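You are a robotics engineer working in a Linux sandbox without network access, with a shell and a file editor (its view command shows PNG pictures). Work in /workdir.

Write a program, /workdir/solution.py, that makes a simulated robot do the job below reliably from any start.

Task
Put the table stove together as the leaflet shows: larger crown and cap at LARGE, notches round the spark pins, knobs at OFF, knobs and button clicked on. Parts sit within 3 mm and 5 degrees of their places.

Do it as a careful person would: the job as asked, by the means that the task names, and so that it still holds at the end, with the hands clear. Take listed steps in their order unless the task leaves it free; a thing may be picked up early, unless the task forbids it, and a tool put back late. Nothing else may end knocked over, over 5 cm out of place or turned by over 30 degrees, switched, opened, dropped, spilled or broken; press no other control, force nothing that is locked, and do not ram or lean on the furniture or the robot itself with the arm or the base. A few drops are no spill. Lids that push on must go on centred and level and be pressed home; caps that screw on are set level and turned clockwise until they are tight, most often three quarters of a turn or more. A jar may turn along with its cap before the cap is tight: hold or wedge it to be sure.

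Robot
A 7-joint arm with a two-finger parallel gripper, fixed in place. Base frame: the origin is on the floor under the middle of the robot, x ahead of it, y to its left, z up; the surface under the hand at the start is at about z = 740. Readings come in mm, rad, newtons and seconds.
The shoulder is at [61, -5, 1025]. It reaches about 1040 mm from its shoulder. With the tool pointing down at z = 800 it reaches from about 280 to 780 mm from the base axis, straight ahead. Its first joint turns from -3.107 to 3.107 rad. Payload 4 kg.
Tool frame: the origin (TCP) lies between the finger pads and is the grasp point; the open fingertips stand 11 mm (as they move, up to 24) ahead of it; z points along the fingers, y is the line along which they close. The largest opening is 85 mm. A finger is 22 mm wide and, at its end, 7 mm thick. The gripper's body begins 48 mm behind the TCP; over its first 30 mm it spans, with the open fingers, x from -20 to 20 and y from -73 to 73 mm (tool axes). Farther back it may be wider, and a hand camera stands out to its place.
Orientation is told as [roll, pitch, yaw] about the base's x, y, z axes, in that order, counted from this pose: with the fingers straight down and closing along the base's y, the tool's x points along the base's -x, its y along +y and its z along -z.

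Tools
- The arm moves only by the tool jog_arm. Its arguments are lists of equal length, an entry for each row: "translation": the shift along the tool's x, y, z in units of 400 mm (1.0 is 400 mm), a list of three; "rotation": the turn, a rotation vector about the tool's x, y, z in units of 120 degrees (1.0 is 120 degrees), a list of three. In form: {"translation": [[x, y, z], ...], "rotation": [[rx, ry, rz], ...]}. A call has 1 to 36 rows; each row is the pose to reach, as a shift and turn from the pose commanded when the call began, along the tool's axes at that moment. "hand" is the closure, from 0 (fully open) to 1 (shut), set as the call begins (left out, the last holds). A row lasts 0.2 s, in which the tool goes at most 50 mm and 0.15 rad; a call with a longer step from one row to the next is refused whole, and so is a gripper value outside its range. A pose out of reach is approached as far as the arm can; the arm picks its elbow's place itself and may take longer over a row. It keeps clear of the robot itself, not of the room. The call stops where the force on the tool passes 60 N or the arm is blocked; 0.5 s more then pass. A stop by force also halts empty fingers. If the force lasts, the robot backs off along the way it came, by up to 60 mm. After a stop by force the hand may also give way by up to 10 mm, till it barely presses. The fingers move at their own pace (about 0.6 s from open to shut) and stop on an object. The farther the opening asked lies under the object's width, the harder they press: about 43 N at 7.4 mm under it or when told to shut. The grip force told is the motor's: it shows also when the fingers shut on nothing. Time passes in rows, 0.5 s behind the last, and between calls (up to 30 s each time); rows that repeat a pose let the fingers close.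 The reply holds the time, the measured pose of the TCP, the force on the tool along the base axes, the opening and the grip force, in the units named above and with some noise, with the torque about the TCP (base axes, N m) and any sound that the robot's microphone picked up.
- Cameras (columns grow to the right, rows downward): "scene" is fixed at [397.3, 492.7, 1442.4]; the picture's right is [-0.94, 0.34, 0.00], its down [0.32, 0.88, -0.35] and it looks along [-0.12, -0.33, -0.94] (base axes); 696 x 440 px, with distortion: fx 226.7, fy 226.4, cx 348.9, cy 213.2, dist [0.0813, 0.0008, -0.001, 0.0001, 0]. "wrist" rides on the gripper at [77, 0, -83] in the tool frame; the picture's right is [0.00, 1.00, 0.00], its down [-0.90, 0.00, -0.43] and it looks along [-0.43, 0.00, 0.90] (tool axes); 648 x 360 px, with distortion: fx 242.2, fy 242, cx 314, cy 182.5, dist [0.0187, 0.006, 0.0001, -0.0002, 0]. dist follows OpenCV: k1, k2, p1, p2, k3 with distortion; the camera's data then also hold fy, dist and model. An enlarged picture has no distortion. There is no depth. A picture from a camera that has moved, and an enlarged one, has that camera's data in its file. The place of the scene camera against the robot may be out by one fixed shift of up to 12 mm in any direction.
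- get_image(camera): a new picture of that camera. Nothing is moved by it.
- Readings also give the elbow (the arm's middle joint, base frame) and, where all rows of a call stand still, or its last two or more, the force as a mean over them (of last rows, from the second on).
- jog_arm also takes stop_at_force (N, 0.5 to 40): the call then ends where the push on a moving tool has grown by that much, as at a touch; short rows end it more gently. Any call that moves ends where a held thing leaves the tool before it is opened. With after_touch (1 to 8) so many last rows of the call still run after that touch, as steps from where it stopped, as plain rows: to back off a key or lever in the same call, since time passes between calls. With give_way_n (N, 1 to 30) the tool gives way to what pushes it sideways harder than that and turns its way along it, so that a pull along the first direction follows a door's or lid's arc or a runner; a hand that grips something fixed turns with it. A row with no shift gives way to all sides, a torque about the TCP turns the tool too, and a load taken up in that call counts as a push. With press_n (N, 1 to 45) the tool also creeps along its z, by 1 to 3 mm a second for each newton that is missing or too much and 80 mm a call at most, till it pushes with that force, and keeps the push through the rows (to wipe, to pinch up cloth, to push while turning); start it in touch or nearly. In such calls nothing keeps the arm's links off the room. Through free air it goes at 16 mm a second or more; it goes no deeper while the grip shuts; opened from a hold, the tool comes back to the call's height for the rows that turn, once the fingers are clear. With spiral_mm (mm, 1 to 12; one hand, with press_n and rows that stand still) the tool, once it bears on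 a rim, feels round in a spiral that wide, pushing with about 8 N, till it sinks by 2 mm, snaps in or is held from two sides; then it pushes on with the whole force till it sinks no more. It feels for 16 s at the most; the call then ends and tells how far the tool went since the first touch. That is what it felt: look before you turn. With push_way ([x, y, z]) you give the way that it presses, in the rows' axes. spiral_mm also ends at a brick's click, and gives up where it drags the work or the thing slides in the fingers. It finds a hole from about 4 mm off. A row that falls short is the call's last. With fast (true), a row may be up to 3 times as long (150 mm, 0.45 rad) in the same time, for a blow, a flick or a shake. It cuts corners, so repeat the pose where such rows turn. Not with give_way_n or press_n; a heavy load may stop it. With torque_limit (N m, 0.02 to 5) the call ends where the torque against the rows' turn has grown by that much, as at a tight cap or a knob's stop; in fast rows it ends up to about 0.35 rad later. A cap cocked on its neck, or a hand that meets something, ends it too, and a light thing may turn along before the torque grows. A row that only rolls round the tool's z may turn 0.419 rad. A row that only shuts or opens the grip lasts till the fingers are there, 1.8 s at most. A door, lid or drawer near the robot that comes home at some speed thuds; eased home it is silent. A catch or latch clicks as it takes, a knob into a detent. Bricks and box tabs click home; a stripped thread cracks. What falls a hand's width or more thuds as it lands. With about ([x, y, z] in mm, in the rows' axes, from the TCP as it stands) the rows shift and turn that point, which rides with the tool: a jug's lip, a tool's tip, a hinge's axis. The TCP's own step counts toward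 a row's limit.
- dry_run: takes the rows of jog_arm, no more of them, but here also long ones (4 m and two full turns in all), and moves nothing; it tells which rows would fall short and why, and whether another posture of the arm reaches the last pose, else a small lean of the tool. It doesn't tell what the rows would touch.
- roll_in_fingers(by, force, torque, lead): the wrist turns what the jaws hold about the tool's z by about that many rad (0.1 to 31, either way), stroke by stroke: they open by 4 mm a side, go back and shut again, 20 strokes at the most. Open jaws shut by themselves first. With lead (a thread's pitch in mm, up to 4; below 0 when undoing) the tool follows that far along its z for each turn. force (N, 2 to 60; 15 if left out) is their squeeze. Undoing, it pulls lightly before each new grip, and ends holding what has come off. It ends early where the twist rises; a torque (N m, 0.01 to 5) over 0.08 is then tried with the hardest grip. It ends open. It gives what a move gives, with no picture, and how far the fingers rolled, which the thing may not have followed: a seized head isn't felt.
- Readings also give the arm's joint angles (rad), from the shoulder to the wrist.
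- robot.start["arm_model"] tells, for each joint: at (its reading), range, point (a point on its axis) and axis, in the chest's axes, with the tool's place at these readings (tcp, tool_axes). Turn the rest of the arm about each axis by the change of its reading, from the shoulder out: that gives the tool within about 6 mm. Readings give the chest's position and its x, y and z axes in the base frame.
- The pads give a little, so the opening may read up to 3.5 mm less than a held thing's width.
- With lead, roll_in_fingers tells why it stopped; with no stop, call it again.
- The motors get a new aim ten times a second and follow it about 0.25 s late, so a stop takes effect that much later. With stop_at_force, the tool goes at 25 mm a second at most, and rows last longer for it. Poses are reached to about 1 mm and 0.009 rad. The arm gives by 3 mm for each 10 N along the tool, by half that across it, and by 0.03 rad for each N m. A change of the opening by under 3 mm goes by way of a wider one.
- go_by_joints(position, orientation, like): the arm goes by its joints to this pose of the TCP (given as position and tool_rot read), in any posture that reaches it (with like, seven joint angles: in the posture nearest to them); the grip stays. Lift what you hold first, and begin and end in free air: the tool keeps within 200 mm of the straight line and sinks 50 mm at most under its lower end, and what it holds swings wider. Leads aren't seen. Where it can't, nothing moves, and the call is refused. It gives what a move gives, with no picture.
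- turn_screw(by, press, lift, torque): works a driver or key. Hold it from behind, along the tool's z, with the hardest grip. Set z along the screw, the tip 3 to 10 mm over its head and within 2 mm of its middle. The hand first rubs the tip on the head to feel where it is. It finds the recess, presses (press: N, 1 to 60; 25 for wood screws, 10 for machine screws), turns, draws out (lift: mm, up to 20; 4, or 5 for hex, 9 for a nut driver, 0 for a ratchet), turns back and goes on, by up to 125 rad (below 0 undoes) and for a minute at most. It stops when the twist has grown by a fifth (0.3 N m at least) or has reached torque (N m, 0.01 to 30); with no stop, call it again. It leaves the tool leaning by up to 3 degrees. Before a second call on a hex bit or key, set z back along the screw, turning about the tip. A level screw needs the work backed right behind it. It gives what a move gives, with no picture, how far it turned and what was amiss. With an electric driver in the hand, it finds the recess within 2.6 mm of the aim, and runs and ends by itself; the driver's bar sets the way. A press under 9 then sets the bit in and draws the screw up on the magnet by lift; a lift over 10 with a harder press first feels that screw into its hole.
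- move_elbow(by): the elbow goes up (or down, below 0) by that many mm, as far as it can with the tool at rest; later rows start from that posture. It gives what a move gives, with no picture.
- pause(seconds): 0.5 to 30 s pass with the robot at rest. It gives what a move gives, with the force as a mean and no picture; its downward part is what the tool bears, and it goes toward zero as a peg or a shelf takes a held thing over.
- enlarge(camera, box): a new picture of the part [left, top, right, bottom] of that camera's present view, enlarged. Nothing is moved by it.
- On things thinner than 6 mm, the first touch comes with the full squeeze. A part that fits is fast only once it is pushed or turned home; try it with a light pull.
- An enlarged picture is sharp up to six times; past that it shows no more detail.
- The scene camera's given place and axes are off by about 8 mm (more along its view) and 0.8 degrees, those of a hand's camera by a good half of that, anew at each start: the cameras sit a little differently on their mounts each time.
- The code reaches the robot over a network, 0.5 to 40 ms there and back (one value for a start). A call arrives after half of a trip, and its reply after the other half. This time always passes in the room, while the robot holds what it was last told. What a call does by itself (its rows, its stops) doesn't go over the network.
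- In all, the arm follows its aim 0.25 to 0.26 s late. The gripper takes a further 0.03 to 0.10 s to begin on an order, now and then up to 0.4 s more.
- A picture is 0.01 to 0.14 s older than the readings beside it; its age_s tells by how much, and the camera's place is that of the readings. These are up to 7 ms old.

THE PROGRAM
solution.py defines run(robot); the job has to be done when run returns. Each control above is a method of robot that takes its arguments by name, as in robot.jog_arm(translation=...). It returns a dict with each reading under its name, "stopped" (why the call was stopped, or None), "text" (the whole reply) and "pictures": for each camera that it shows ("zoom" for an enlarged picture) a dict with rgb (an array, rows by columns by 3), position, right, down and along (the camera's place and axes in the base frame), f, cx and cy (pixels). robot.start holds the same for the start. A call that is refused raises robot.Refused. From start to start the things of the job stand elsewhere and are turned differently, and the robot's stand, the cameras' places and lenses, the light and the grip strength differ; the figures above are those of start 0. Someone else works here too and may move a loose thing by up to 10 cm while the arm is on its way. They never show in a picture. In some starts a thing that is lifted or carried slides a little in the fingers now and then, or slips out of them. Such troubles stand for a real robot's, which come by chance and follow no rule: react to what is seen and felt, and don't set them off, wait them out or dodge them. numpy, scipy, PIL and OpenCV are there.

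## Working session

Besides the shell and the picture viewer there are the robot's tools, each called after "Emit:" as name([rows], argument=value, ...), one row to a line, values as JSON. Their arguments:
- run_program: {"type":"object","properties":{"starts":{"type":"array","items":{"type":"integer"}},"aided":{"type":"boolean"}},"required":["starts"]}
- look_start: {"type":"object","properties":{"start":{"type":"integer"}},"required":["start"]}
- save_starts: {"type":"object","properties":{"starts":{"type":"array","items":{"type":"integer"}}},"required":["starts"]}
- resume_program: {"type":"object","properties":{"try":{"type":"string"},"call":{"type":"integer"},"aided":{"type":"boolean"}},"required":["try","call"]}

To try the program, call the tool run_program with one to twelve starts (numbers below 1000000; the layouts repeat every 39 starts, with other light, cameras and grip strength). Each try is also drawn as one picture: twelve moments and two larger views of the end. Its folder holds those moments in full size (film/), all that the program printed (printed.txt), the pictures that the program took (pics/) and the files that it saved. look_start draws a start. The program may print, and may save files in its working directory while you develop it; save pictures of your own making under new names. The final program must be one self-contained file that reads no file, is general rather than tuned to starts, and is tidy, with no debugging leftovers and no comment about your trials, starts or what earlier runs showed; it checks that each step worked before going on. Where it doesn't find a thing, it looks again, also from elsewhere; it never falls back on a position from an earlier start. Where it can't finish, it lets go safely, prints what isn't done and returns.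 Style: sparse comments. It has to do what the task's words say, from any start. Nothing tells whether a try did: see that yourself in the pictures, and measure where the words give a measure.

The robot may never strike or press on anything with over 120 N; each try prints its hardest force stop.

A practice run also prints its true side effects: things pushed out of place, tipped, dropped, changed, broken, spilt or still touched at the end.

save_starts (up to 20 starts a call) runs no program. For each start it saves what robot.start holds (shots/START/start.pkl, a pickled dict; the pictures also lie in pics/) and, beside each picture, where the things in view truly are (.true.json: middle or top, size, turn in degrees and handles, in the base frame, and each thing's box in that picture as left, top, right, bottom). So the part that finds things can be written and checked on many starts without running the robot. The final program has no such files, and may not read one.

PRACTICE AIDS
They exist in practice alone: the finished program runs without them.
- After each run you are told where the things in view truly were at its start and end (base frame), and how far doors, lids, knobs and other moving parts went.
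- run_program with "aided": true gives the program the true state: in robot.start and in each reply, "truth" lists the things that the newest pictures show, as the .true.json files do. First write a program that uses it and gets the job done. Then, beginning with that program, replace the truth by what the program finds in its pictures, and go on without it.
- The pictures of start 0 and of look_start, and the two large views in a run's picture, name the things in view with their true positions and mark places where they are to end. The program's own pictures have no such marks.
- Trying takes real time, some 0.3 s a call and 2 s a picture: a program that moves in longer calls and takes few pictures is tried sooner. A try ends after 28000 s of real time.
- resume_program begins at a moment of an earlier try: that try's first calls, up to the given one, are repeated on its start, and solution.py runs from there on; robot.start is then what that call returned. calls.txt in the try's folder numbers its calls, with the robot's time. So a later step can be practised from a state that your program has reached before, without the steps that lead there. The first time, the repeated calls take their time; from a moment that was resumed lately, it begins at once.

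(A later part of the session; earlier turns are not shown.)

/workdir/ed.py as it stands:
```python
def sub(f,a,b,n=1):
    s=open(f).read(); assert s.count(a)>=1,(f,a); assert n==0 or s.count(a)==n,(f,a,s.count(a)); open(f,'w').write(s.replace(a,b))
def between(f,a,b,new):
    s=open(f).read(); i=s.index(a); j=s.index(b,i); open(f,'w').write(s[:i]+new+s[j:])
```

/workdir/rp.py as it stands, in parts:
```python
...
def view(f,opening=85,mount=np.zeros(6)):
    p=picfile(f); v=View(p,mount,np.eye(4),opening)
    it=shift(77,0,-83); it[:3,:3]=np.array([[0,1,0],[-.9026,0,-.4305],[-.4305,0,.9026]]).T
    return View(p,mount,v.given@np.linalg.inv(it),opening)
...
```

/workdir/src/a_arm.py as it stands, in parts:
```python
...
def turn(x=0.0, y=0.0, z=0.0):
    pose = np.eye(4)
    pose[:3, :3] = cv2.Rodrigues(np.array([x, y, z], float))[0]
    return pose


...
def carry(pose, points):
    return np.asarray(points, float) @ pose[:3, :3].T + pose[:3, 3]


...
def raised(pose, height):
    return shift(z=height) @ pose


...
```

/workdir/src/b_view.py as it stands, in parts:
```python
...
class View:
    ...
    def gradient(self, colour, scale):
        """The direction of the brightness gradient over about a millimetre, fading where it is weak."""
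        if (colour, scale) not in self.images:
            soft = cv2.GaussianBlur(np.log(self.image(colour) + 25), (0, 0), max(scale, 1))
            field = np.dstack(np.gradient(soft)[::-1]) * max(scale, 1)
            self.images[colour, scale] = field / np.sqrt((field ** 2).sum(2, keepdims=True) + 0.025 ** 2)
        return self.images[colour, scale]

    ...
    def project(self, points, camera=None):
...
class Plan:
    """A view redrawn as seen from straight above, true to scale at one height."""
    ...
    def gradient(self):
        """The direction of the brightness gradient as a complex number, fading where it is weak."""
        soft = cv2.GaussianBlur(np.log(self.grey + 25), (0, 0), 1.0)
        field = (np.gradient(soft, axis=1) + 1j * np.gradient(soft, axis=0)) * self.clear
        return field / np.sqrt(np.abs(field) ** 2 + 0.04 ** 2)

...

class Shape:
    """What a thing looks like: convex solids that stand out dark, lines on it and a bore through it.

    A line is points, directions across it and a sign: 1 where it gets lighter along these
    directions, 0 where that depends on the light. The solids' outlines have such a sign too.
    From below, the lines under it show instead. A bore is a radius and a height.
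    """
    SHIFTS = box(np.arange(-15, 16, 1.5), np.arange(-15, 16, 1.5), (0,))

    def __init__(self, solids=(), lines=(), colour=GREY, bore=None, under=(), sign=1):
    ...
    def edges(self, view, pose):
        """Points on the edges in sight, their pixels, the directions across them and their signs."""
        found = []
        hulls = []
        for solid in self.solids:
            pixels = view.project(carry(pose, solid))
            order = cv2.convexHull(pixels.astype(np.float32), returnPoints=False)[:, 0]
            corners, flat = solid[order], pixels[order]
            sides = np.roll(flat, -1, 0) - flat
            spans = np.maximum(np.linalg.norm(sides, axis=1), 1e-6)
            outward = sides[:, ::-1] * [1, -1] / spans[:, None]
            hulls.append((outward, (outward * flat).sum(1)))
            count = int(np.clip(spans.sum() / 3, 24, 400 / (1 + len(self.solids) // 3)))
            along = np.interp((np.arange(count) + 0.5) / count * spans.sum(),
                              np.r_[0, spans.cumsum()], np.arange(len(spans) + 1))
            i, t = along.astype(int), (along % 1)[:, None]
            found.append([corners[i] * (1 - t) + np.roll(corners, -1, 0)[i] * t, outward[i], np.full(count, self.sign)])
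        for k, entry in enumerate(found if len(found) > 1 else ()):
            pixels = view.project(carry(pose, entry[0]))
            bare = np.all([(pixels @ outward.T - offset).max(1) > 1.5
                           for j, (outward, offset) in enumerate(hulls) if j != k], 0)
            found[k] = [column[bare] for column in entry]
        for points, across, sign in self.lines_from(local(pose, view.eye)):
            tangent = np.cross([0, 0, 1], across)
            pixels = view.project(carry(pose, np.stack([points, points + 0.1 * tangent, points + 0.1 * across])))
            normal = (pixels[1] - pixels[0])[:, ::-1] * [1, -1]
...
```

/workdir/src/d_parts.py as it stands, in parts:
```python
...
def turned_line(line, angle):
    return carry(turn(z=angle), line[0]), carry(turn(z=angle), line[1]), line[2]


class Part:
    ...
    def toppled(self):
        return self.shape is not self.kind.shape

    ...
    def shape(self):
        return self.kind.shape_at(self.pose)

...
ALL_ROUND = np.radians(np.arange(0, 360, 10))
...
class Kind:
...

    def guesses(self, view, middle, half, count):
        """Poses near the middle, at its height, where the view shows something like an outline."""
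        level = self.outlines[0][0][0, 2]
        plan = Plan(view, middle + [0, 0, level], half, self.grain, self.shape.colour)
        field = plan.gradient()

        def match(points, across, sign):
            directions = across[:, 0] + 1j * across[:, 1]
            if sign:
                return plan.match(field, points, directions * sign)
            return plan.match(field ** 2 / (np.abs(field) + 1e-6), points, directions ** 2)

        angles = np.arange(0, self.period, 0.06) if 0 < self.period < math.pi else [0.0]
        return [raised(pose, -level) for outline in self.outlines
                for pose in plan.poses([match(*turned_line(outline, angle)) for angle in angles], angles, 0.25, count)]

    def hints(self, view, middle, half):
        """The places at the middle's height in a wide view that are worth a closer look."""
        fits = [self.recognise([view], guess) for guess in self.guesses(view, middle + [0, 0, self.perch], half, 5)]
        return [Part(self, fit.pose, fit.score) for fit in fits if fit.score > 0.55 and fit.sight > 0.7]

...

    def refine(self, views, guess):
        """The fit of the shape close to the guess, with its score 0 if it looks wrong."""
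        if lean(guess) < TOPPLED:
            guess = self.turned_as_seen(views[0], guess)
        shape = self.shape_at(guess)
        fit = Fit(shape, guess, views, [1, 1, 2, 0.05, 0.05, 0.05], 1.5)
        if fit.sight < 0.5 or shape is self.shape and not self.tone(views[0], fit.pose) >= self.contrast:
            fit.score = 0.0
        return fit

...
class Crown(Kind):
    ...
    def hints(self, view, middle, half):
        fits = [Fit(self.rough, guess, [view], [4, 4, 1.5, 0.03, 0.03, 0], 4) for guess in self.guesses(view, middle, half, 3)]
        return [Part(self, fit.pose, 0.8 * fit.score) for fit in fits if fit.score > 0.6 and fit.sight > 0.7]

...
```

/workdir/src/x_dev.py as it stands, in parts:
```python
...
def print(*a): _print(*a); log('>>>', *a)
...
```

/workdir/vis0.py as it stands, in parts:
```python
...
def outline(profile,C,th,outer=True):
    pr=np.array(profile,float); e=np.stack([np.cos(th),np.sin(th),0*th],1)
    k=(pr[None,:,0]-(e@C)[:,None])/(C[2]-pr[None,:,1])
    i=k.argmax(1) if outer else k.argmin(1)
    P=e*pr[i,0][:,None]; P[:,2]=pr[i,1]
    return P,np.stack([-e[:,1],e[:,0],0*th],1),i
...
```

View /workdir/v/m1.png

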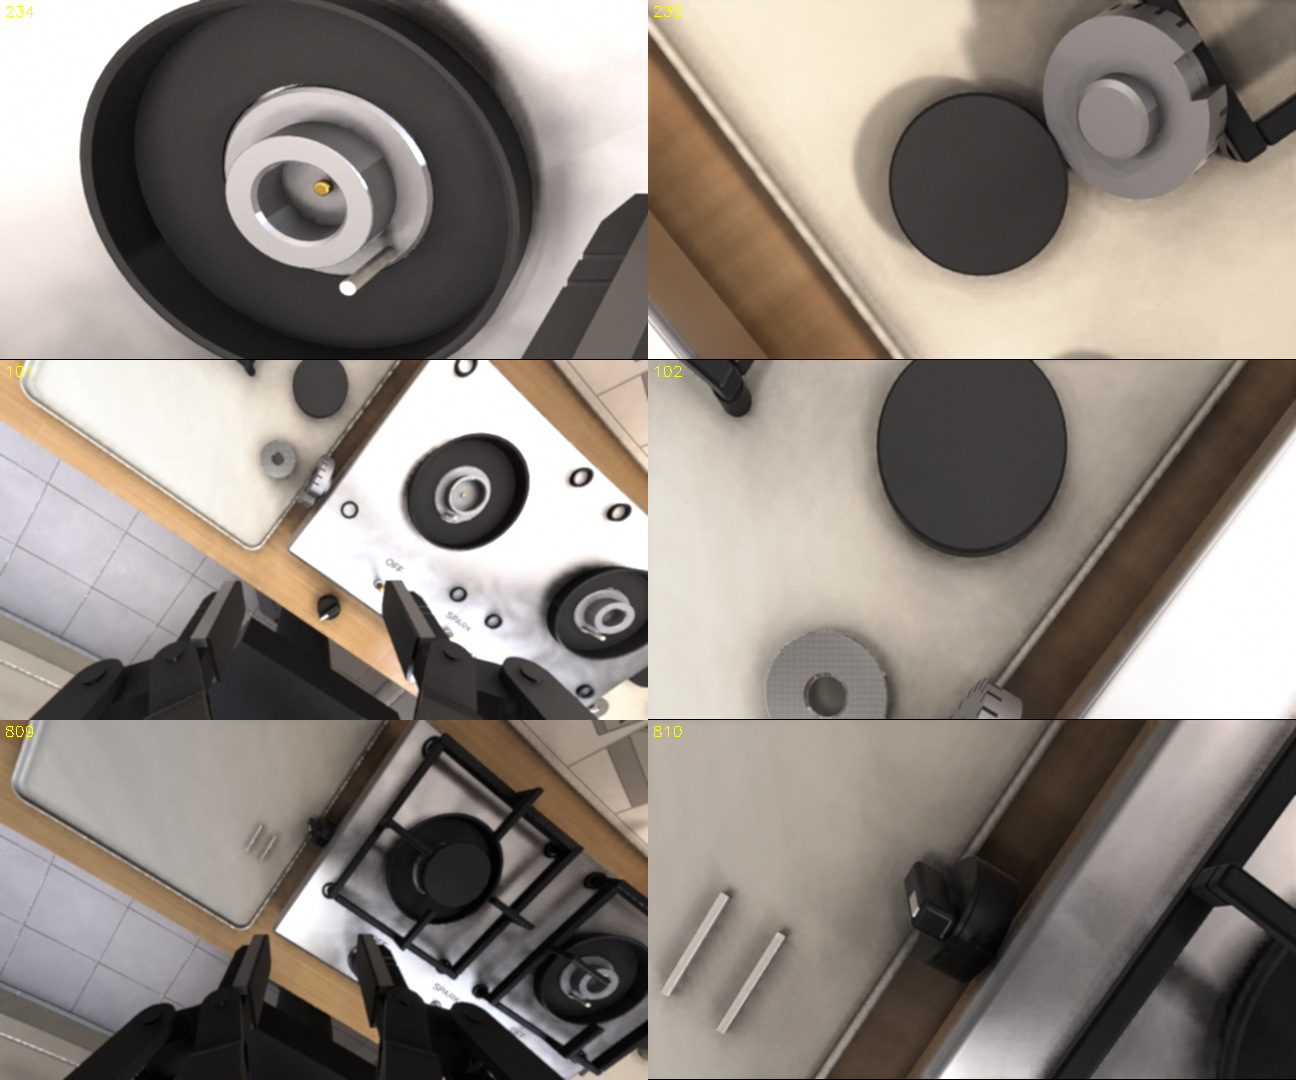

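```bash
cd /workdir; grep -h "stray3" runs/030_*/log.txt | python3 -c "
import sys,re,numpy as np
T=[];F=[]
for l in sys.stdin:
    m=re.match(r'(\d+) (\S+) (.*) score (\S+) .*\] \[(.*)\] lean (\S+) TRUE d=\[(.*)\] yaw \S+ tilt (\S+)',l)
    if not m: continue
    d=np.array(m[7].split(),float)
    (T if np.linalg.norm(d)<12 else F).append((m[3][-5:],float(m[4]),round(float(m[6])),int(m[8]),round(np.linalg.norm(d),1)))
print('true',T); print('false',sorted(F,key=lambda f:-f[1])[:20])
"
python3 - <<'E'
from ed import *
f='src/b_view.py'
between(f,"            pixels = view.project(carry(pose, solid))\n            order","        for k, entry in enumerate(found if",'''            pixels = view.project(carry(pose, solid))
            points, outward, hull = outline(solid, pixels, 400 / (1 + len(self.solids) // 3))
            found.append([points, outward, np.full(len(points), self.sign)])
            hulls.append(hull)
''')
sub(f,'''class Shape:
''','''def outline(solid, flat, most):
    """Points evenly round a solid whose corners show at flat, the directions outward there, and its sides."""
    order = cv2.convexHull(flat.astype(np.float32), returnPoints=False)[:, 0]
    corners, flat = solid[order], flat[order]
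    sides = np.roll(flat, -1, 0) - flat
    spans = np.maximum(np.linalg.norm(sides, axis=1), 1e-6)
    outward = sides[:, ::-1] * [1, -1] / spans[:, None]
    count = int(np.clip(spans.sum() / 3, 24, most))
    along = np.interp((np.arange(count) + 0.5) / count * spans.sum(), np.r_[0, spans.cumsum()], np.arange(len(spans) + 1))
    i, t = along.astype(int), (along % 1)[:, None]
    return corners[i] * (1 - t) + np.roll(corners, -1, 0)[i] * t, outward[i], (outward, (outward * flat).sum(1))


class Shape:
''')
f='src/d_parts.py'
between(f,"    def guesses(self, view, middle, half, count):\n        \"\"\"Poses near","    def hints(",'''    def matches(self, view, middle, half, count, outlines, angles):
        """Poses near the middle, at its height, where the view shows something like one of the outlines."""
        plan = Plan(view, middle, half, self.grain, self.shape.colour)
        field = plan.gradient()

        def match(points, across, sign):
            directions = across[:, 0] + 1j * across[:, 1]
            if sign:
                return plan.match(field, points, directions * sign)
            return plan.match(field ** 2 / (np.abs(field) + 1e-6), points, directions ** 2)

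        return [pose for line in outlines
                for pose in plan.poses([match(*turned_line(line, angle)) for angle in angles], angles, 0.25, count)]

    def guesses(self, view, middle, half, count):
        level = self.outlines[0][0][0, 2]
        angles = np.arange(0, self.period, 0.06) if 0 < self.period < math.pi else [0.0]
        return [raised(pose, -level) for pose in self.matches(view, middle + [0, 0, level], half, count, self.outlines, angles)]

''')
sub(f,'''    def refine(self, views, guess):
''','''    def toppled_hints(self, view, middle, half):
        """The same for a part on its side or on its edge."""
        profiles = []
        for angle in (1.57, 2.0, 2.4):
            body = carry(turn(y=angle), self.toppled.solids[0] - [0, 0, self.height / 2])
            points, outward, _ = outline(body, 2 * body[:, :2], 100)
            profiles.append((points, np.c_[outward, 0 * outward[:, 0]], self.toppled.sign))
        poses = self.matches(view, middle + [0, 0, self.radius], half, 4, profiles, ALL_ROUND)
        fits = [self.likeliest([view], self.toppled, self.lying(), pose, 2) for pose in poses]
        ...

    def refine(self, views, guess):
''')
E
git diff --stat 2>/dev/null | tail -1
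```

```text
true [('crown', 0.62, 81, 81, np.float64(0.8)), ('crown', 0.94, 0, 0, np.float64(1.2)), ('e cap', 0.57, 171, 171, np.float64(1.2)), ('e cap', 0.92, 1, 0, np.float64(1.1)), ('knob', 0.33, 173, 0, np.float64(8.4)), ('knob', 0.6, 73, 73, np.float64(1.7)), ('knob', 0.92, 0, 0, np.float64(0.5)), ('utton', 0.85, 180, 180, np.float64(0.8)), ('utton', 0.86, 90, 90, np.float64(1.2)), ('utton', 0.86, 89, 90, np.float64(1.6)), ('utton', 0.86, 89, 90, np.float64(0.8)), ('utton', 0.86, 89, 90, np.float64(1.5)), ('utton', 0.81, 180, 180, np.float64(0.7)), ('utton', 0.82, 180, 180, np.float64(0.5)), ('utton', 0.81, 180, 180, np.float64(1.0)), ('utton', 0.82, 180, 180, np.float64(0.7)), ('utton', 0.8, 180, 180, np.float64(0.6)), ('e cap', 0.66, 165, 165, np.float64(0.3)), ('e cap', 0.92, 1, 0, np.float64(1.2)), ('l cap', 0.86, 179, 180, np.float64(1.1)), ('l cap', 0.98, 1, 0, np.float64(1.3)), ('knob', 0.77, 136, 137, np.float64(1.2)), ('knob', 0.76, 136, 137, np.float64(1.5)), ('knob', 0.76, 136, 137, np.float64(0.6)), ('knob', 0.77, 136, 137, np.float64(0.8)), ('knob', 0.77, 136, 137, np.float64(0.9)), ('knob', 0.78, 136, 137, np.float64(0.4)), ('knob', 0.32, 97, 88, np.float64(11.2)), ('knob', 0.81, 0, 0, np.float64(0.8)), ('knob', 0.47, 83, 88, np.float64(2.5)), ('knob', 0.73, 85, 88, np.float64(0.6)), ('utton', 0.86, 180, 180, np.float64(0.6)), ('utton', 0.87, 89, 90, np.float64(0.9)), ('utton', 0.99, 0, 0, np.float64(0.8))]
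false [('crown', 0.48, 179, 81, np.float64(103.2)), ('crown', 0.47, 176, 144, np.float64(47.0)), ('crown', 0.47, 176, 144, np.float64(47.3)), ('crown', 0.46, 176, 144, np.float64(47.1)), ('crown', 0.45, 178, 81, np.float64(102.9)), ('crown', 0.45, 177, 144, np.float64(47.1)), ('crown', 0.44, 179, 144, np.float64(46.9)), ('crown', 0.43, 177, 144, np.float64(47.2)), ('crown', 0.43, 176, 144, np.float64(47.3)), ('crown', 0.42, 179, 144, np.float64(47.1)), ('crown', 0.4, 175, 144, np.float64(48.1)), ('crown', 0.39, 178, 81, np.float64(147.1)), ('crown', 0.39, 162, 0, np.float64(220.2)), ('crown', 0.39, 173, 0, np.float64(220.9)), ('crown', 0.38, 173, 0, np.float64(220.9)), ('crown', 0.38, 174, 0, np.float64(220.4)), ('crown', 0.38, 174, 0, np.float64(221.2)), ('knob', 0.37, 90, 88, np.float64(19.0)), ('crown', 0.36, 173, 0, np.float64(220.6)), ('crown', 0.36, 173, 0, np.float64(220.6))]
```

```bash
cd /workdir && ls && wc -l src/* && cat build.sh && cat src/a_arm.py
```

```text
ba1.py
base.py
build.sh
data.py
dev.py
dr.py
ed.py
kin.py
lg.sh
mont.py
old
pics
rp.py
runs
shots
sl.py
solution.py
src
start0
t1.py
t10.py
t11.py
t12.py
t13.py
t14.py
t15.py
t16.py
t17.py
t18.py
t19.py
t2.py
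t20.py
t21.py
t22.py
t23.py
t24.py
t25.py
t26.py
t27.py
t28.py
t29.py
t3.py
t30.py
t31.py
t32.py
t33.py
t34.py
t35.py
t36.py
t37.py
t38.py
t39.py
t4.py
t40.py
t41.py
t42.py
t43.py
t44.py
t45.py
t46.py
t47.py
t48.py
t49.py
t5.py
t50.py
t51.py
t6.py
t7.py
t8.py
t9.py
tab2.py
v
vis0.py
   317 src/a_arm.py
   328 src/b_view.py
    74 src/c_stove.py
   371 src/d_parts.py
   220 src/e_world.py
   182 src/f_job.py
   325 src/g_fit.py
    53 src/x_collect.py
    64 src/x_dev.py
    37 src/x_drop.py
    20 src/x_exp.py
    16 src/x_log.py
    52 src/x_topple.py
  2059 total
#!/bin/bash
cd /workdir; cat src/[a-h]_*.py ${@} > solution.py; python3 -c "import ast;ast.parse(open('solution.py').read())"; wc -l solution.py
"""Puts the table stove together: drip pans, crowns, caps, pan supports, bezels, knobs, button.

Lengths are in mm and angles in rad. A pose is a 4 x 4 matrix in the base frame. A part's frame
lies in the middle of its underside; the stove's lies on its top plate, with y toward the back.
"""
import itertools
import math

import cv2
import numpy as np
from scipy.optimize import least_squares
from scipy.spatial.transform import Rotation


class Trouble(Exception):
    """A step did not go as planned, and may be tried again."""


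class Stuck(Exception):
    """The job cannot go on."""


# ---------------------------------------------------------------- geometry

def wrap(angle, period=2 * math.pi):
    return (angle + period / 2) % period - period / 2


def length(vector):
    return float(np.linalg.norm(vector))


def shift(x=0.0, y=0.0, z=0.0):
    pose = np.eye(4)
    pose[:3, 3] = x, y, z
    return pose


def turn(x=0.0, y=0.0, z=0.0):
    pose = np.eye(4)
    pose[:3, :3] = cv2.Rodrigues(np.array([x, y, z], float))[0]
    return pose


def step(six):
    return shift(*six[:3]) @ turn(*six[3:6])


def difference(a, b):
    """Shift and rotation vector that lead from pose a to pose b, in a's axes."""
    d = np.linalg.inv(a) @ b
    return np.r_[d[:3, 3], Rotation.from_matrix(d[:3, :3]).as_rotvec()]


def size(change):
    """How far a shift and turn moves the rim of a part."""
    return length(change * [1, 1, 1, 40, 40, 40])


def carry(pose, points):
    return np.asarray(points, float) @ pose[:3, :3].T + pose[:3, 3]


def local(pose, points):
    return (np.asarray(points, float) - pose[:3, 3]) @ pose[:3, :3]


def heading(pose):
    return math.atan2(pose[1, 0], pose[0, 0])


def lean(pose):
    return math.acos(np.clip(pose[2, 2], -1, 1))


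def raised(pose, height):
    return shift(z=height) @ pose


def circle(radius, z, count=48):
    angles = np.arange(count) * 2 * math.pi / count
    return np.c_[radius * np.cos(angles), radius * np.sin(angles), np.full(count, float(z))]


def box(xs, ys, zs):
    return np.array(list(itertools.product(xs, ys, zs)), float)


class Block:
    """An upright obstacle with rounded corners, hollow if it has a wall."""

    def __init__(self, pose, half, top, rounding=None, wall=None):
        self.pose, self.half, self.top, self.wall = pose, np.broadcast_to(half, 2), top, wall
        self.rounding = min(self.half) if rounding is None else rounding

    def gap(self, points):
        """How far the points are from it. Heights are known better, and so count more."""
        points = local(self.pose, points)
        x, y = (np.abs(points[..., k]) - self.half[k] + self.rounding for k in (0, 1))
        side = np.hypot(np.maximum(x, 0), np.maximum(y, 0)) + np.minimum(np.maximum(x, y), 0) - self.rounding
        if self.wall:
            side = np.maximum(side, -side - self.wall)
        return np.maximum(side, 2.5 * (points[..., 2] - self.top))


# ---------------------------------------------------------------- arm

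SHOULDER = np.array([60.0, 0.0, 1024.8])
UPPER_ARM, FOREARM, HAND = 420.8, 314.3, 309.6
NEAREST, FARTHEST = 253.0, 724.0
DOWN = turn(x=math.pi)
CAMERA = np.array([77.0, 0.0, -83.0])
FULL_OPENING = 85.0


def fingertip(opening):
    """How far the fingertips stand ahead of the TCP."""
    return math.sqrt(57.15 ** 2 - (opening / 2 - 4.9) ** 2) - 32.04


def hand_points(width, opening):
    """Points on the hand's surface in the tool frame, open around a thing of that width."""
    y, z = opening / 2, fingertip(width)
    side = np.r_[box(np.linspace(-11, 11, 5), (y, y + 3.5, y + 7), (z,)),
                 box((-11, 11), (y, y + 7), z - np.array([5, 10, 17, 25, 38])),
                 box((-8, -4, 0, 4, 8), (y + 14,), (z - 5,)), box((-8, 8), (y + 10,), (z - 3,)),
                 box((-8, 8), (y + 14,), (z - 20, z - 38)),
                 box((-20, 0, 20), (y, y + 16, y + 32), (z - 42,)), box((-20, 20), (0, 37, 73), (-60,)),
                 box((60, 100), (0, 20), (-65, -115)), box((-65,), (0, 20), (-85, -130)), box((80,), (25,), (-160,))]
    return np.concatenate([side, side * [1, -1, 1]] + [circle(48, z, 8) for z in (-75, -150, -230, -310)])


def wrist_of(tool):
    return tool[:3, 3] - HAND * tool[:3, 2] - SHOULDER


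def azimuth(point):
    return math.atan2(point[1] - SHOULDER[1], point[0] - SHOULDER[0])


def posture(tool):
    """Joint angles with the elbow up."""
    wrist = wrist_of(tool)
    span = length(wrist)
    swing = math.atan2(wrist[1], wrist[0])
    bend = math.acos(np.clip((span ** 2 - UPPER_ARM ** 2 - FOREARM ** 2) / (2 * UPPER_ARM * FOREARM), -1, 1))
    lift = math.acos(wrist[2] / span) - math.atan2(FOREARM * math.sin(bend), UPPER_ARM + FOREARM * math.cos(bend))
    m = turn(y=-lift - bend) @ turn(z=-swing) @ tool @ turn(z=math.pi)
    return np.array([swing, lift, 0.0, bend, -math.atan2(m[1, 2], m[0, 2]),
                     math.acos(np.clip(m[2, 2], -1, 1)), -math.atan2(m[2, 1], -m[2, 0])])


def reach_at(height):
    """How near and how far out the wrist may be at that height over the shoulder.

    The upper arm keeps leaning forward: past the upright, the shoulder would wind itself up.
    """
    elbow = UPPER_ARM * np.array([math.sin(0.13), math.cos(0.13)])
    near = max(math.sqrt(max(NEAREST ** 2 - height ** 2, 0)),
               elbow[0] + math.sqrt(max(FOREARM ** 2 - (elbow[1] - height) ** 2, 0)))
    return near, math.sqrt(max(FARTHEST ** 2 - height ** 2, 0))


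def wrist_bend(tool):
    """How far the hand is bent down from the forearm. Near 0 the wrist may flip over."""
    q = posture(tool)
    return q[5] * math.cos(q[4])


def reachable(tool, bend=0.17):
    wrist = wrist_of(tool)
    near, far = reach_at(wrist[2])
    if not near <= length(wrist[:2]) <= far:
        return False
    q = posture(tool)
    return wrist_bend(tool) > bend and abs(q[4]) < 1.3 and q[5] < 1.97 and abs(q[6]) < 2.65


def within_reach(tool):
    """The pose, moved toward or away from the robot as far as the reach and the wrist demand."""
    wrist = wrist_of(tool)
    near, far = reach_at(wrist[2])
    radius = length(wrist[:2])
    for allowed in np.clip(np.clip(radius, near - 5, far + 5) + np.arange(0, 100, 3), 0, far + 5):
        moved = shift(*wrist[:2] * (allowed / radius - 1)) @ tool
        if wrist_bend(moved) > 0.15:
            break
    return moved


def spin_and_tilt(tool):
    """The tool's turn about the vertical, counted from outward, and its tilt in its own axes."""
    axis = np.cross([0, 0, -1], tool[:3, 2])
    tilt = axis / max(length(axis), 1e-9) * math.acos(np.clip(-tool[2, 2], -1, 1))
    plumb = turn(*-tilt) @ tool
    return wrap(heading(plumb) - azimuth(tool[:3, 3])), tilt @ plumb[:3, :3]


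class Arm:
    """Moves the tool to poses in the base frame.

    Rows count from the commanded pose, which no reading tells and which the arm meets only to
    about a millimetre, so it is tracked here with a Kalman filter.
    """
    GIVE = np.array([0.15, 0.15, 0.3])      # mm for each newton along the tool's axes
    SCATTER = np.diag([0.6 ** 2] * 3 + [0.002 ** 2] * 3)

    def __init__(self, robot):
        self.robot = robot
        self.sounds = []
        self.read(robot.start)
        self.forget()

    def read(self, reply):
        self.pose = shift(*reply['position'])
        self.pose[:3, :3] = Rotation.from_euler('xyz', reply['tool_rot']).as_matrix() @ np.diag([-1, 1, -1])
        self.joints, self.elbow = np.array(reply['joint angles']), np.array(reply['elbow'])
        self.opening = reply['opening']
        self.force = np.array(reply['contact_force'])
        self.stopped = reply.get('stopped')
        self.short = 'out of reach' in reply['text']
        self.sounds += str(reply.get('heard', '')).replace(',', ' ').split()

    def twisted(self):
        """Whether the arm has left the posture for which the moves are planned."""
        across = np.cross([0, 0, 1], wrist_of(self.pose))
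        return (self.short or self.joints[1] < -0.1 or self.joints[5] < 0
                or abs((self.elbow - SHOULDER) @ across) > 200 * length(across))

    def forget(self):
        self.aim, self.doubt = self.pose.copy(), self.SCATTER.copy()

    def track(self, aim):
        way = aim[:3, 3] - self.aim[:3, 3]
        moved = np.abs(difference(self.aim, aim)).max() > 1e-6
        self.aim = aim
        if not moved or length(self.force) > 8:
            return
        spread = np.eye(6)
        spread[:3, 3:] = np.cross(way, np.eye(3))
        self.doubt = spread @ self.doubt @ spread.T + self.SCATTER * (0.01 + length(way) / 1000)
        gain = self.doubt @ np.linalg.inv(self.doubt + self.SCATTER)
        error = difference(aim, self.pose).reshape(2, 3) @ aim[:3, :3].T
        change = gain @ error.ravel()
        self.aim = aim @ step((change.reshape(2, 3) @ aim[:3, :3]).ravel())
        self.doubt = self.doubt - gain @ self.doubt

    def follow(self, poses, **options):
        """Runs through the poses; returns whether the last one was reached."""
        while poses:
            rows = np.array([difference(self.aim, pose) for pose in poses[:36]])
            rows /= [400] * 3 + [math.radians(120)] * 3
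            count = max(1, np.cumprod(np.abs(rows).max(1) < 0.99).sum())
            self.read(self.robot.jog_arm(translation=rows[:count, :3].tolist(),
                                         rotation=rows[:count, 3:].tolist(), **options))
            if self.stopped or self.short or 'press_n' in options:
                self.forget()
                return False
            self.track(poses[count - 1])
            poses = poses[count:]
        return True

    def line(self, goal, pace=35.0, rest=0, **options):
        way = difference(self.aim, goal)
        count = max(1, math.ceil(length(way[:3]) / pace), math.ceil(length(way[3:]) / 0.12))
        poses = [self.aim @ step(way * k / count) for k in range(1, count + 1)]
        return self.follow(poses + poses[-1:] * rest, **options)

    def route(self, goals):
        """Poses on a way through the goals that never turns the wrist through its stop."""
        poses, start = [], self.aim
        spin, tilt = spin_and_tilt(start)
        spin = self.joints[6] + wrap(spin - self.joints[6])
        for goal in goals:
            goal_spin, goal_tilt = spin_and_tilt(goal)
            for t in np.linspace(0, 1, 100):
                point = start[:3, 3] * (1 - t) + goal[:3, 3] * t
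                facing = azimuth(point) + spin * (1 - t) + goal_spin * t
                poses.append(within_reach(shift(*point) @ turn(z=facing) @ DOWN
                                          @ turn(*tilt * (1 - t) + goal_tilt * t)))
            start, spin, tilt = goal, goal_spin, goal_tilt
        rows = [self.aim]
        for pose, following in zip(poses, poses[1:]):
            way = difference(rows[-1], following)
            if length(way[:3]) > 36 or length(way[3:]) > 0.12:
                rows.append(pose)
        return rows[1:] + poses[-1:]

    def sweep(self, goals):
        """Goes through free air by way of the goals."""
        rows = self.route(goals)
        if not self.follow(rows + rows[-1:]):
            raise Trouble(f'the arm was stopped on its way: {self.stopped or "out of reach"}')

    def press(self, force, rows=8, way=np.zeros(3), **options):
        """Pushes straight down, and goes the way meanwhile."""
        self.follow([shift(*way * k / rows) @ self.aim for k in range(1, rows + 1)],
                    press_n=force, push_way=(-self.aim[2, :3]).tolist(), **options)

    def ease_off(self):
        """Takes back most of a push: as far as the arm has given way to it, so that nothing is lifted."""
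        if self.force[2] > 6:
            self.line(self.aim @ shift(*0.85 * self.GIVE * (self.force @ self.aim[:3, :3])), rest=1)
            self.forget()

    def settle(self, goal):
        """Goes to the goal by the joints, into the posture with the elbow up."""
        angles = Rotation.from_matrix(goal[:3, :3] @ np.diag([-1, 1, -1])).as_euler('xyz')
        try:
            self.read(self.robot.go_by_joints(position=goal[:3, 3].tolist(), orientation=angles.tolist(),
                                              like=posture(goal).tolist()))
        except self.robot.Refused as refusal:
            raise Trouble(f'the arm finds no way: {refusal}') from refusal
        self.forget()

    def grip(self, opening):
        self.follow([self.aim] * 4, hand=float(np.clip(1 - opening / FULL_OPENING, 0, 1)))
```

```bash
cd /workdir && cat src/b_view.py
```

```text
# ---------------------------------------------------------------- pictures

# Weights of red, green and blue, and an offset, that make a thing of this colour stand out dark.
GREY, BLACK, RED = (0, 1, 0, 0), (1.4, 0, -0.4, 0), (-1, 1, 0, 140)


def finger_solids(opening):
    """Convex pieces of the two fingers in the tool frame."""
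    y, z = opening / 2, fingertip(opening)
    pieces = [np.r_[box((-11, 11), (y, y + 7), (z, z - 38)), box((-8, 8), (y + 14,), (z - 5, z - 38))],
              np.r_[box((-11, 11), (y, y + 14), (z - 36,)), box((-20, 20), (y - 2, y + 32), (z - 42, z - 60))],
              np.r_[box((-20, 20), (y - 2, y + 32), (z - 58,)), box((-20, 20), (0, 73), (-60, -85))]]
    return [piece * [1, side, 1] for piece in pieces for side in (1, -1)]


class View:
    """A picture of the wrist camera, with the camera's pose corrected by its mounting error."""

    def __init__(self, picture, mount, tool, opening):
        self.rgb = np.ascontiguousarray(picture['rgb'])
        self.images = {}
        self.grey = self.image(GREY)
        u, _, v = np.linalg.svd(np.array([picture['right'], picture['down'], picture['along']], float).T)
        self.given = shift(*picture['position'])
        self.given[:3, :3] = u @ v
        self.focal = np.array([picture['f'], picture.get('fy', picture['f'])])
        self.centre = np.array([picture['cx'], picture['cy']]) - 0.5
        self.distortion = picture.get('dist')
        self.size = np.array(self.grey.shape[::-1])
        self.tool, self.opening = tool, opening
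        self.remount(mount)

    def image(self, colour):
        if colour not in self.images:
            mixed = np.maximum(self.rgb @ np.float32(colour[:3]) + colour[3], 0)
            self.images[colour] = cv2.GaussianBlur(mixed, (0, 0), 0.7)
        return self.images[colour]

    def gradient(self, colour, scale):
        """The direction of the brightness gradient over about a millimetre, fading where it is weak."""
        if (colour, scale) not in self.images:
            soft = cv2.GaussianBlur(np.log(self.image(colour) + 25), (0, 0), max(scale, 1))
            field = np.dstack(np.gradient(soft)[::-1]) * max(scale, 1)
            self.images[colour, scale] = field / np.sqrt((field ** 2).sum(2, keepdims=True) + 0.025 ** 2)
        return self.images[colour, scale]

    def remount(self, mount):
        self.camera = self.given @ step(mount)
        self.eye = self.camera[:3, 3]
        self.clear = np.zeros(self.grey.shape, np.uint8)
        self.clear[2:-2, 2:-2] = 1
        for piece in finger_solids(self.opening):
            self.hide(carry(self.tool, piece + 0.7 * np.sign(piece - piece.mean(0))))

    def hide(self, solid):
        hull = cv2.convexHull(np.clip(self.project(solid), -2e4, 2e4).astype(np.int32))
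        cv2.fillConvexPoly(self.clear, hull, 0)

    def project(self, points, camera=None):
        d = local(self.camera if camera is None else camera, points)
        xy = d[..., :2] / np.maximum(d[..., 2:], 1.0)
        if self.distortion is not None:
            k1, k2, p1, p2 = self.distortion[:4]
            x, y = xy[..., 0], xy[..., 1]
            r2 = np.minimum(x * x + y * y, 4.0)
            grow = 1 + k1 * r2 + k2 * r2 * r2 + 2 * p1 * y + 2 * p2 * x
            xy = np.stack([x * grow + p2 * r2, y * grow + p1 * r2], -1)
        return xy * self.focal + self.centre

    def scale(self, point):
        """Pixels for a millimetre at the point."""
        return self.focal[0] / max(local(self.camera, point)[2], 1.0)

    def covers(self, point, other, radius):
        """Whether the other point lies, in the picture, within that radius of the point."""
        return length(self.project(point) - self.project(other)) < radius * self.scale(point)

    def pick(self, image, pixels):
        flat = np.clip(pixels, -9, 9e3).astype(np.float32).reshape(-1, pixels.shape[-2], 2)
        return cv2.remap(image, flat, None, cv2.INTER_LINEAR).reshape(pixels.shape[:-1] + image.shape[2:])

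    def sees(self, pixels):
        return self.pick(self.clear, pixels) > 0

    def brightness(self, points):
        pixels = self.project(points)
        values = self.pick(self.grey, pixels)[self.sees(pixels)]
        return np.median(values) + 10 if len(values) else math.nan


class Plan:
    """A view redrawn as seen from straight above, true to scale at one height."""

    def __init__(self, view, middle, half, grain=1.5, colour=GREY):
        self.view, self.grain = view, grain
        ticks = np.arange(-half, half + grain / 2, grain)
        x, y = np.meshgrid(ticks, ticks)
        self.points = np.stack([x, y, 0 * x], -1) + middle
        pixels = view.project(self.points)
        blur = 0.4 * grain * view.scale(np.asarray(middle))
        self.grey = view.pick(cv2.GaussianBlur(view.image(colour), (0, 0), blur), pixels)
        self.clear = cv2.erode(view.sees(pixels).astype(np.uint8), np.ones((3, 3)))

    def gradient(self):
        """The direction of the brightness gradient as a complex number, fading where it is weak."""
        soft = cv2.GaussianBlur(np.log(self.grey + 25), (0, 0), 1.0)
        field = (np.gradient(soft, axis=1) + 1j * np.gradient(soft, axis=0)) * self.clear
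        return field / np.sqrt(np.abs(field) ** 2 + 0.04 ** 2)

    def match(self, field, points, directions):
        """For each place, how well the field agrees with the directions at the points around it."""
        cells = np.round(points[:, :2] / self.grain).astype(int)
        half = np.abs(cells).max()
        kernel = np.zeros((2 * half + 1, 2 * half + 1), complex)
        np.add.at(kernel, (cells[:, 1] + half, cells[:, 0] + half), directions / len(points))
        return sum(cv2.filter2D(part(field).astype(np.float32), -1, part(kernel).astype(np.float32),
                                borderType=cv2.BORDER_CONSTANT) for part in (np.real, np.imag) if part(kernel).any())

    def poses(self, scores, angles, least, count):
        """The best few places and turns, from a map of scores for each of the angles."""
        score, best = np.max(scores, 0), np.argmax(scores, 0)
        size = 2 * int(12 / self.grain) + 1
        tops = np.argwhere((score >= cv2.dilate(score, np.ones((size, size)))) & (score > least))
        return [shift(*self.points[cell]) @ turn(z=angles[best[cell]])
                for cell in sorted(map(tuple, tops), key=lambda cell: -score[cell])[:count]]


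def outline(solid, flat, most):
    """Points evenly round a solid whose corners show at flat, the directions outward there, and its sides."""
    order = cv2.convexHull(flat.astype(np.float32), returnPoints=False)[:, 0]
    corners, flat = solid[order], flat[order]
    sides = np.roll(flat, -1, 0) - flat
    spans = np.maximum(np.linalg.norm(sides, axis=1), 1e-6)
    outward = sides[:, ::-1] * [1, -1] / spans[:, None]
    count = int(np.clip(spans.sum() / 3, 24, most))
    along = np.interp((np.arange(count) + 0.5) / count * spans.sum(), np.r_[0, spans.cumsum()], np.arange(len(spans) + 1))
    i, t = along.astype(int), (along % 1)[:, None]
    return corners[i] * (1 - t) + np.roll(corners, -1, 0)[i] * t, outward[i], (outward, (outward * flat).sum(1))


class Shape:
    """What a thing looks like: convex solids that stand out dark, lines on it and a bore through it.

    A line is points, directions across it and a sign: 1 where it gets lighter along these
    directions, 0 where that depends on the light. The solids' outlines have such a sign too.
    From below, the lines under it show instead. A bore is a radius and a height.
    """
    SHIFTS = box(np.arange(-15, 16, 1.5), np.arange(-15, 16, 1.5), (0,))

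    def __init__(self, solids=(), lines=(), colour=GREY, bore=None, under=(), sign=1):
        self.solids, self.lines, self.under = list(solids), list(lines), list(under)
        self.colour, self.bore, self.sign = colour, bore, sign
        self.corners = np.concatenate(self.solids + [line[0] for line in self.lines])

    def lines_from(self, eye):
        if not self.bore:
            return self.under if self.under and eye[2] < 0 else self.lines
        points, across, sign = ring_line(self.bore[0], 0, -1, 96)
        points[:, 2] = self.bore[1] * (((eye - points) * across).sum(1) > 0)
        return self.lines + [(points, across, sign)]

    def edges(self, view, pose):
        """Points on the edges in sight, their pixels, the directions across them and their signs."""
        found = []
        hulls = []
        for solid in self.solids:
            pixels = view.project(carry(pose, solid))
            points, outward, hull = outline(solid, pixels, 400 / (1 + len(self.solids) // 3))
            found.append([points, outward, np.full(len(points), self.sign)])
            hulls.append(hull)
        for k, entry in enumerate(found if len(found) > 1 else ()):
            pixels = view.project(carry(pose, entry[0]))
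            bare = np.all([(pixels @ outward.T - offset).max(1) > 1.5
                           for j, (outward, offset) in enumerate(hulls) if j != k], 0)
            found[k] = [column[bare] for column in entry]
        for points, across, sign in self.lines_from(local(pose, view.eye)):
            tangent = np.cross([0, 0, 1], across)
            pixels = view.project(carry(pose, np.stack([points, points + 0.1 * tangent, points + 0.1 * across])))
            normal = (pixels[1] - pixels[0])[:, ::-1] * [1, -1]
            normal *= np.sign((normal * (pixels[2] - pixels[0])).sum(1))[:, None]
            normal /= np.maximum(np.linalg.norm(normal, axis=1), 1e-9)[:, None]
            found.append([points, normal, np.full(len(points), sign)])
        points, across, signs = (np.concatenate(column) for column in zip(*found))
        pixels = view.project(carry(pose, points))
        seen = view.sees(pixels + 2 * across) & view.sees(pixels - 2 * across)
        return points[seen], pixels[seen], across[seen], signs[seen], seen.mean()

    def aligned(self, views, pose):
        """A score, and the pose shifted to where the edges best meet those of the views."""
        score, normal, pull = 0.0, 0.01 * np.eye(3), np.zeros(3)
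        for view in views:
            _, pixels, across, signs, _ = self.edges(view, pose)
            if len(signs):
                scale, few = view.scale(pose[:3, 3]), slice(None, None, 1 + len(signs) // 100)
                field = view.pick(view.gradient(self.colour, round(scale)), pixels[few] + scale * self.SHIFTS[:, None, :2])
                along = (field * across[few]).sum(2)
                scores = np.where(signs[few] == 0, np.abs(along), along * signs[few]).mean(1)
                ray = (pose[:3, 3] - view.eye) / length(pose[:3, 3] - view.eye)
                sideways = np.eye(3) - np.outer(ray, ray)
                score += scores.max()
                normal += sideways
                pull += sideways @ view.camera[:3, :3] @ self.SHIFTS[scores.argmax()]
        return score, shift(*np.linalg.solve(normal, pull)) @ pose


def ring_line(radius, z, sign, count=48, gap=0.0):
    points = circle(radius, z, count)
    points = points[np.abs(np.arctan2(points[:, 1], points[:, 0])) >= gap]
    return points, points * [1, 1, 0] / radius, sign


def straight_line(start, end, across, count):
    t = (np.arange(count)[:, None] + 0.5) / count
    return np.array(start) * (1 - t) + np.array(end) * t, np.tile(np.array(across, float), (count, 1)), 1


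def edge_offsets(view, colour, pixels, across, signs, span):
    """How far the picture's edges lie from the pixels, and how distinct they are (0 to 1)."""
    stride = max(0.5, span / 10)
    offsets = np.arange(-round(span / stride) - 2, round(span / stride) + 3) * stride
    profile = view.pick(view.image(colour), pixels[:, None] + offsets[:, None] * across[:, None])
    slopes = (profile[:, 2:] - profile[:, :-2]) / (2 * stride)
    slopes = np.where(signs[:, None] == 0, np.abs(slopes), slopes * signs[:, None])
    middle = slopes[:, 1:-1]
    crests = np.where((middle >= slopes[:, :-2]) & (middle >= slopes[:, 2:]), middle, 0)
    crests *= np.clip(110 / (profile[:, 2:-2] + 18), 1, 4)      # in the dark, a small step counts for more
    i = (crests * (1 - 0.5 * (offsets[2:-2] / offsets[-2]) ** 2)).argmax(1)
    k = np.arange(len(i))
    before, best, after = slopes[k, i], slopes[k, i + 1], slopes[k, i + 2]
    fine = np.clip(0.5 * (before - after) / np.minimum(before - 2 * best + after, -1e-6), -0.5, 0.5)
    return offsets[i + 2] + fine * stride, np.clip((crests[k, i] - 1.5) / 4, 0, 1)


class Fit:
    """The pose at which a shape's edges lie on those in the views.

    slack tells how far the pose may be from the guess, as shifts and turns in the axes, a frame on
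    the shape. Dark outlines look a little larger or smaller than they are, by swell pixels. Each
    view but the last may be out by some tenths of a millimetre.
    """

    def __init__(self, shape, guess, views, slack, search=4.0, swell=None, axes=np.eye(4)):
        def placed(state):
            return guess @ axes @ step(state) @ np.linalg.inv(axes)

        spreads = np.r_[slack, 0.4 * (swell is None), [0.3, 0.3] * (len(views) - 1), 0, 0]
        weights = np.maximum(spreads, 1e-5) ** -2
        prior = np.zeros(len(spreads))
        prior[6] = swell or 0.0
        state, nudges = prior.copy(), np.diag([0.01] * 3 + [1e-4] * 3)
        self.scores, self.sight = [0.0], 0.0
        for reach in (1.0, 1.0, 0.6, 0.35, 0.2, 0.0, 0.0):
            pose, rows, sights = placed(state), [], []
            for k, view in enumerate(views):
                points, pixels, across, signs, sight = shape.edges(view, pose)
                if len(points) < 8:
                    continue
                scale, drift = view.scale(pose[:3, 3]), slice(7 + 2 * k, 9 + 2 * k)
                span = max(reach * search * scale, 1.5, 0.5 * scale)
                offsets, distinct = edge_offsets(view, shape.colour, pixels + scale * state[drift], across, signs, span)
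                moved = view.project(np.stack([carry(placed(state[:6] + nudge), points) for nudge in nudges]))
                jacobian = np.zeros((len(points), len(state)))
                jacobian[:, :6] = ((moved - pixels) * across).sum(2).T / nudges.diagonal()
                jacobian[:, 6], jacobian[:, drift] = signs, scale * across
                rows.append((jacobian, offsets - state[6] * signs, distinct, span))
                sights.append(sight)
            if not rows:
                break
            change = np.zeros(len(state))
            for narrow in (1.2, 0.8, 0.55, 0.55):
                normal, pull, self.scores = np.diag(weights), weights * (prior - state), []
                for jacobian, offsets, distinct, span in rows:
                    miss = offsets - jacobian @ change
                    trust = distinct * np.clip(1 - (miss / (narrow * span)) ** 2, 0, 1) ** 2
                    trust *= min(1.0, 60 / len(trust)) / (0.25 * span) ** 2
                    normal += jacobian.T @ (jacobian * trust[:, None])
                    pull += jacobian.T @ (offsets * trust)
                    self.scores.append(np.mean(distinct * (np.abs(miss) < 0.45 * span)))
                change = np.linalg.solve(normal, pull)
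            state += change
            self.sight = max(sights)
        self.pose, self.swell, self.change = placed(state), state[6], state[:6]
        self.score = float(np.mean(self.scores))


def plainest(fits, margin=0.08):
    """The first of the fits that is about as good as the best."""
    best = max(fit.score for fit in fits)
    return next(fit for fit in fits if fit.score >= best - margin)


class Eye:
    """The wrist camera."""
    RAY = 0.17      # the line of sight that is used, off the tool's z: clear of the fingers

    def __init__(self, arm):
        self.arm = arm
        self.mount = np.zeros(6)
        picture = arm.robot.get_image(camera='wrist')['pictures']['wrist']
        self.wide = View(picture, self.mount, arm.pose, arm.opening)
        self.in_tool = np.linalg.inv(arm.pose) @ self.wide.given

    def picture(self, points=None, margin=10.0):
        """A new picture, enlarged around the points if there are any."""
        if points is None:
            picture = self.arm.robot.get_image(camera='wrist')['pictures']['wrist']
        else:
            camera = self.arm.pose @ self.in_tool @ step(self.mount)
            pixels = self.wide.project(points, camera)
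            border = margin * self.wide.focal[0] / length(points.mean(0) - camera[:3, 3])
            size = np.clip(np.ptp(pixels, axis=0) + 2 * border, self.wide.size / 6, self.wide.size)
            corner = np.clip((pixels.min(0) + pixels.max(0) - size) / 2, 0, self.wide.size - size)
            frame = [int(value) for value in np.r_[corner, corner + size]]
            picture = self.arm.robot.enlarge(camera='wrist', box=frame)['pictures']['zoom']
        given = View(picture, self.mount, self.arm.pose, self.arm.opening).given
        return View(picture, self.mount, given @ np.linalg.inv(self.in_tool), self.arm.opening)

    def viewpoints(self, target, distance, facing=None, slant=0.0):
        """Tool poses in reach that show the target, as nearly at this slant as can be."""
        facing = azimuth(target) if facing is None else facing
        for extra in sorted(np.arange(-0.8, 0.81, 0.08), key=abs):
            tool = turn(z=facing) @ DOWN @ turn(y=self.RAY + slant + extra)
            ray = np.array([-math.sin(self.RAY), 0, math.cos(self.RAY)])
            tool[:3, 3] = target - carry(tool, CAMERA + distance * ray)
            if reachable(tool, bend=0.42):
                yield tool
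```

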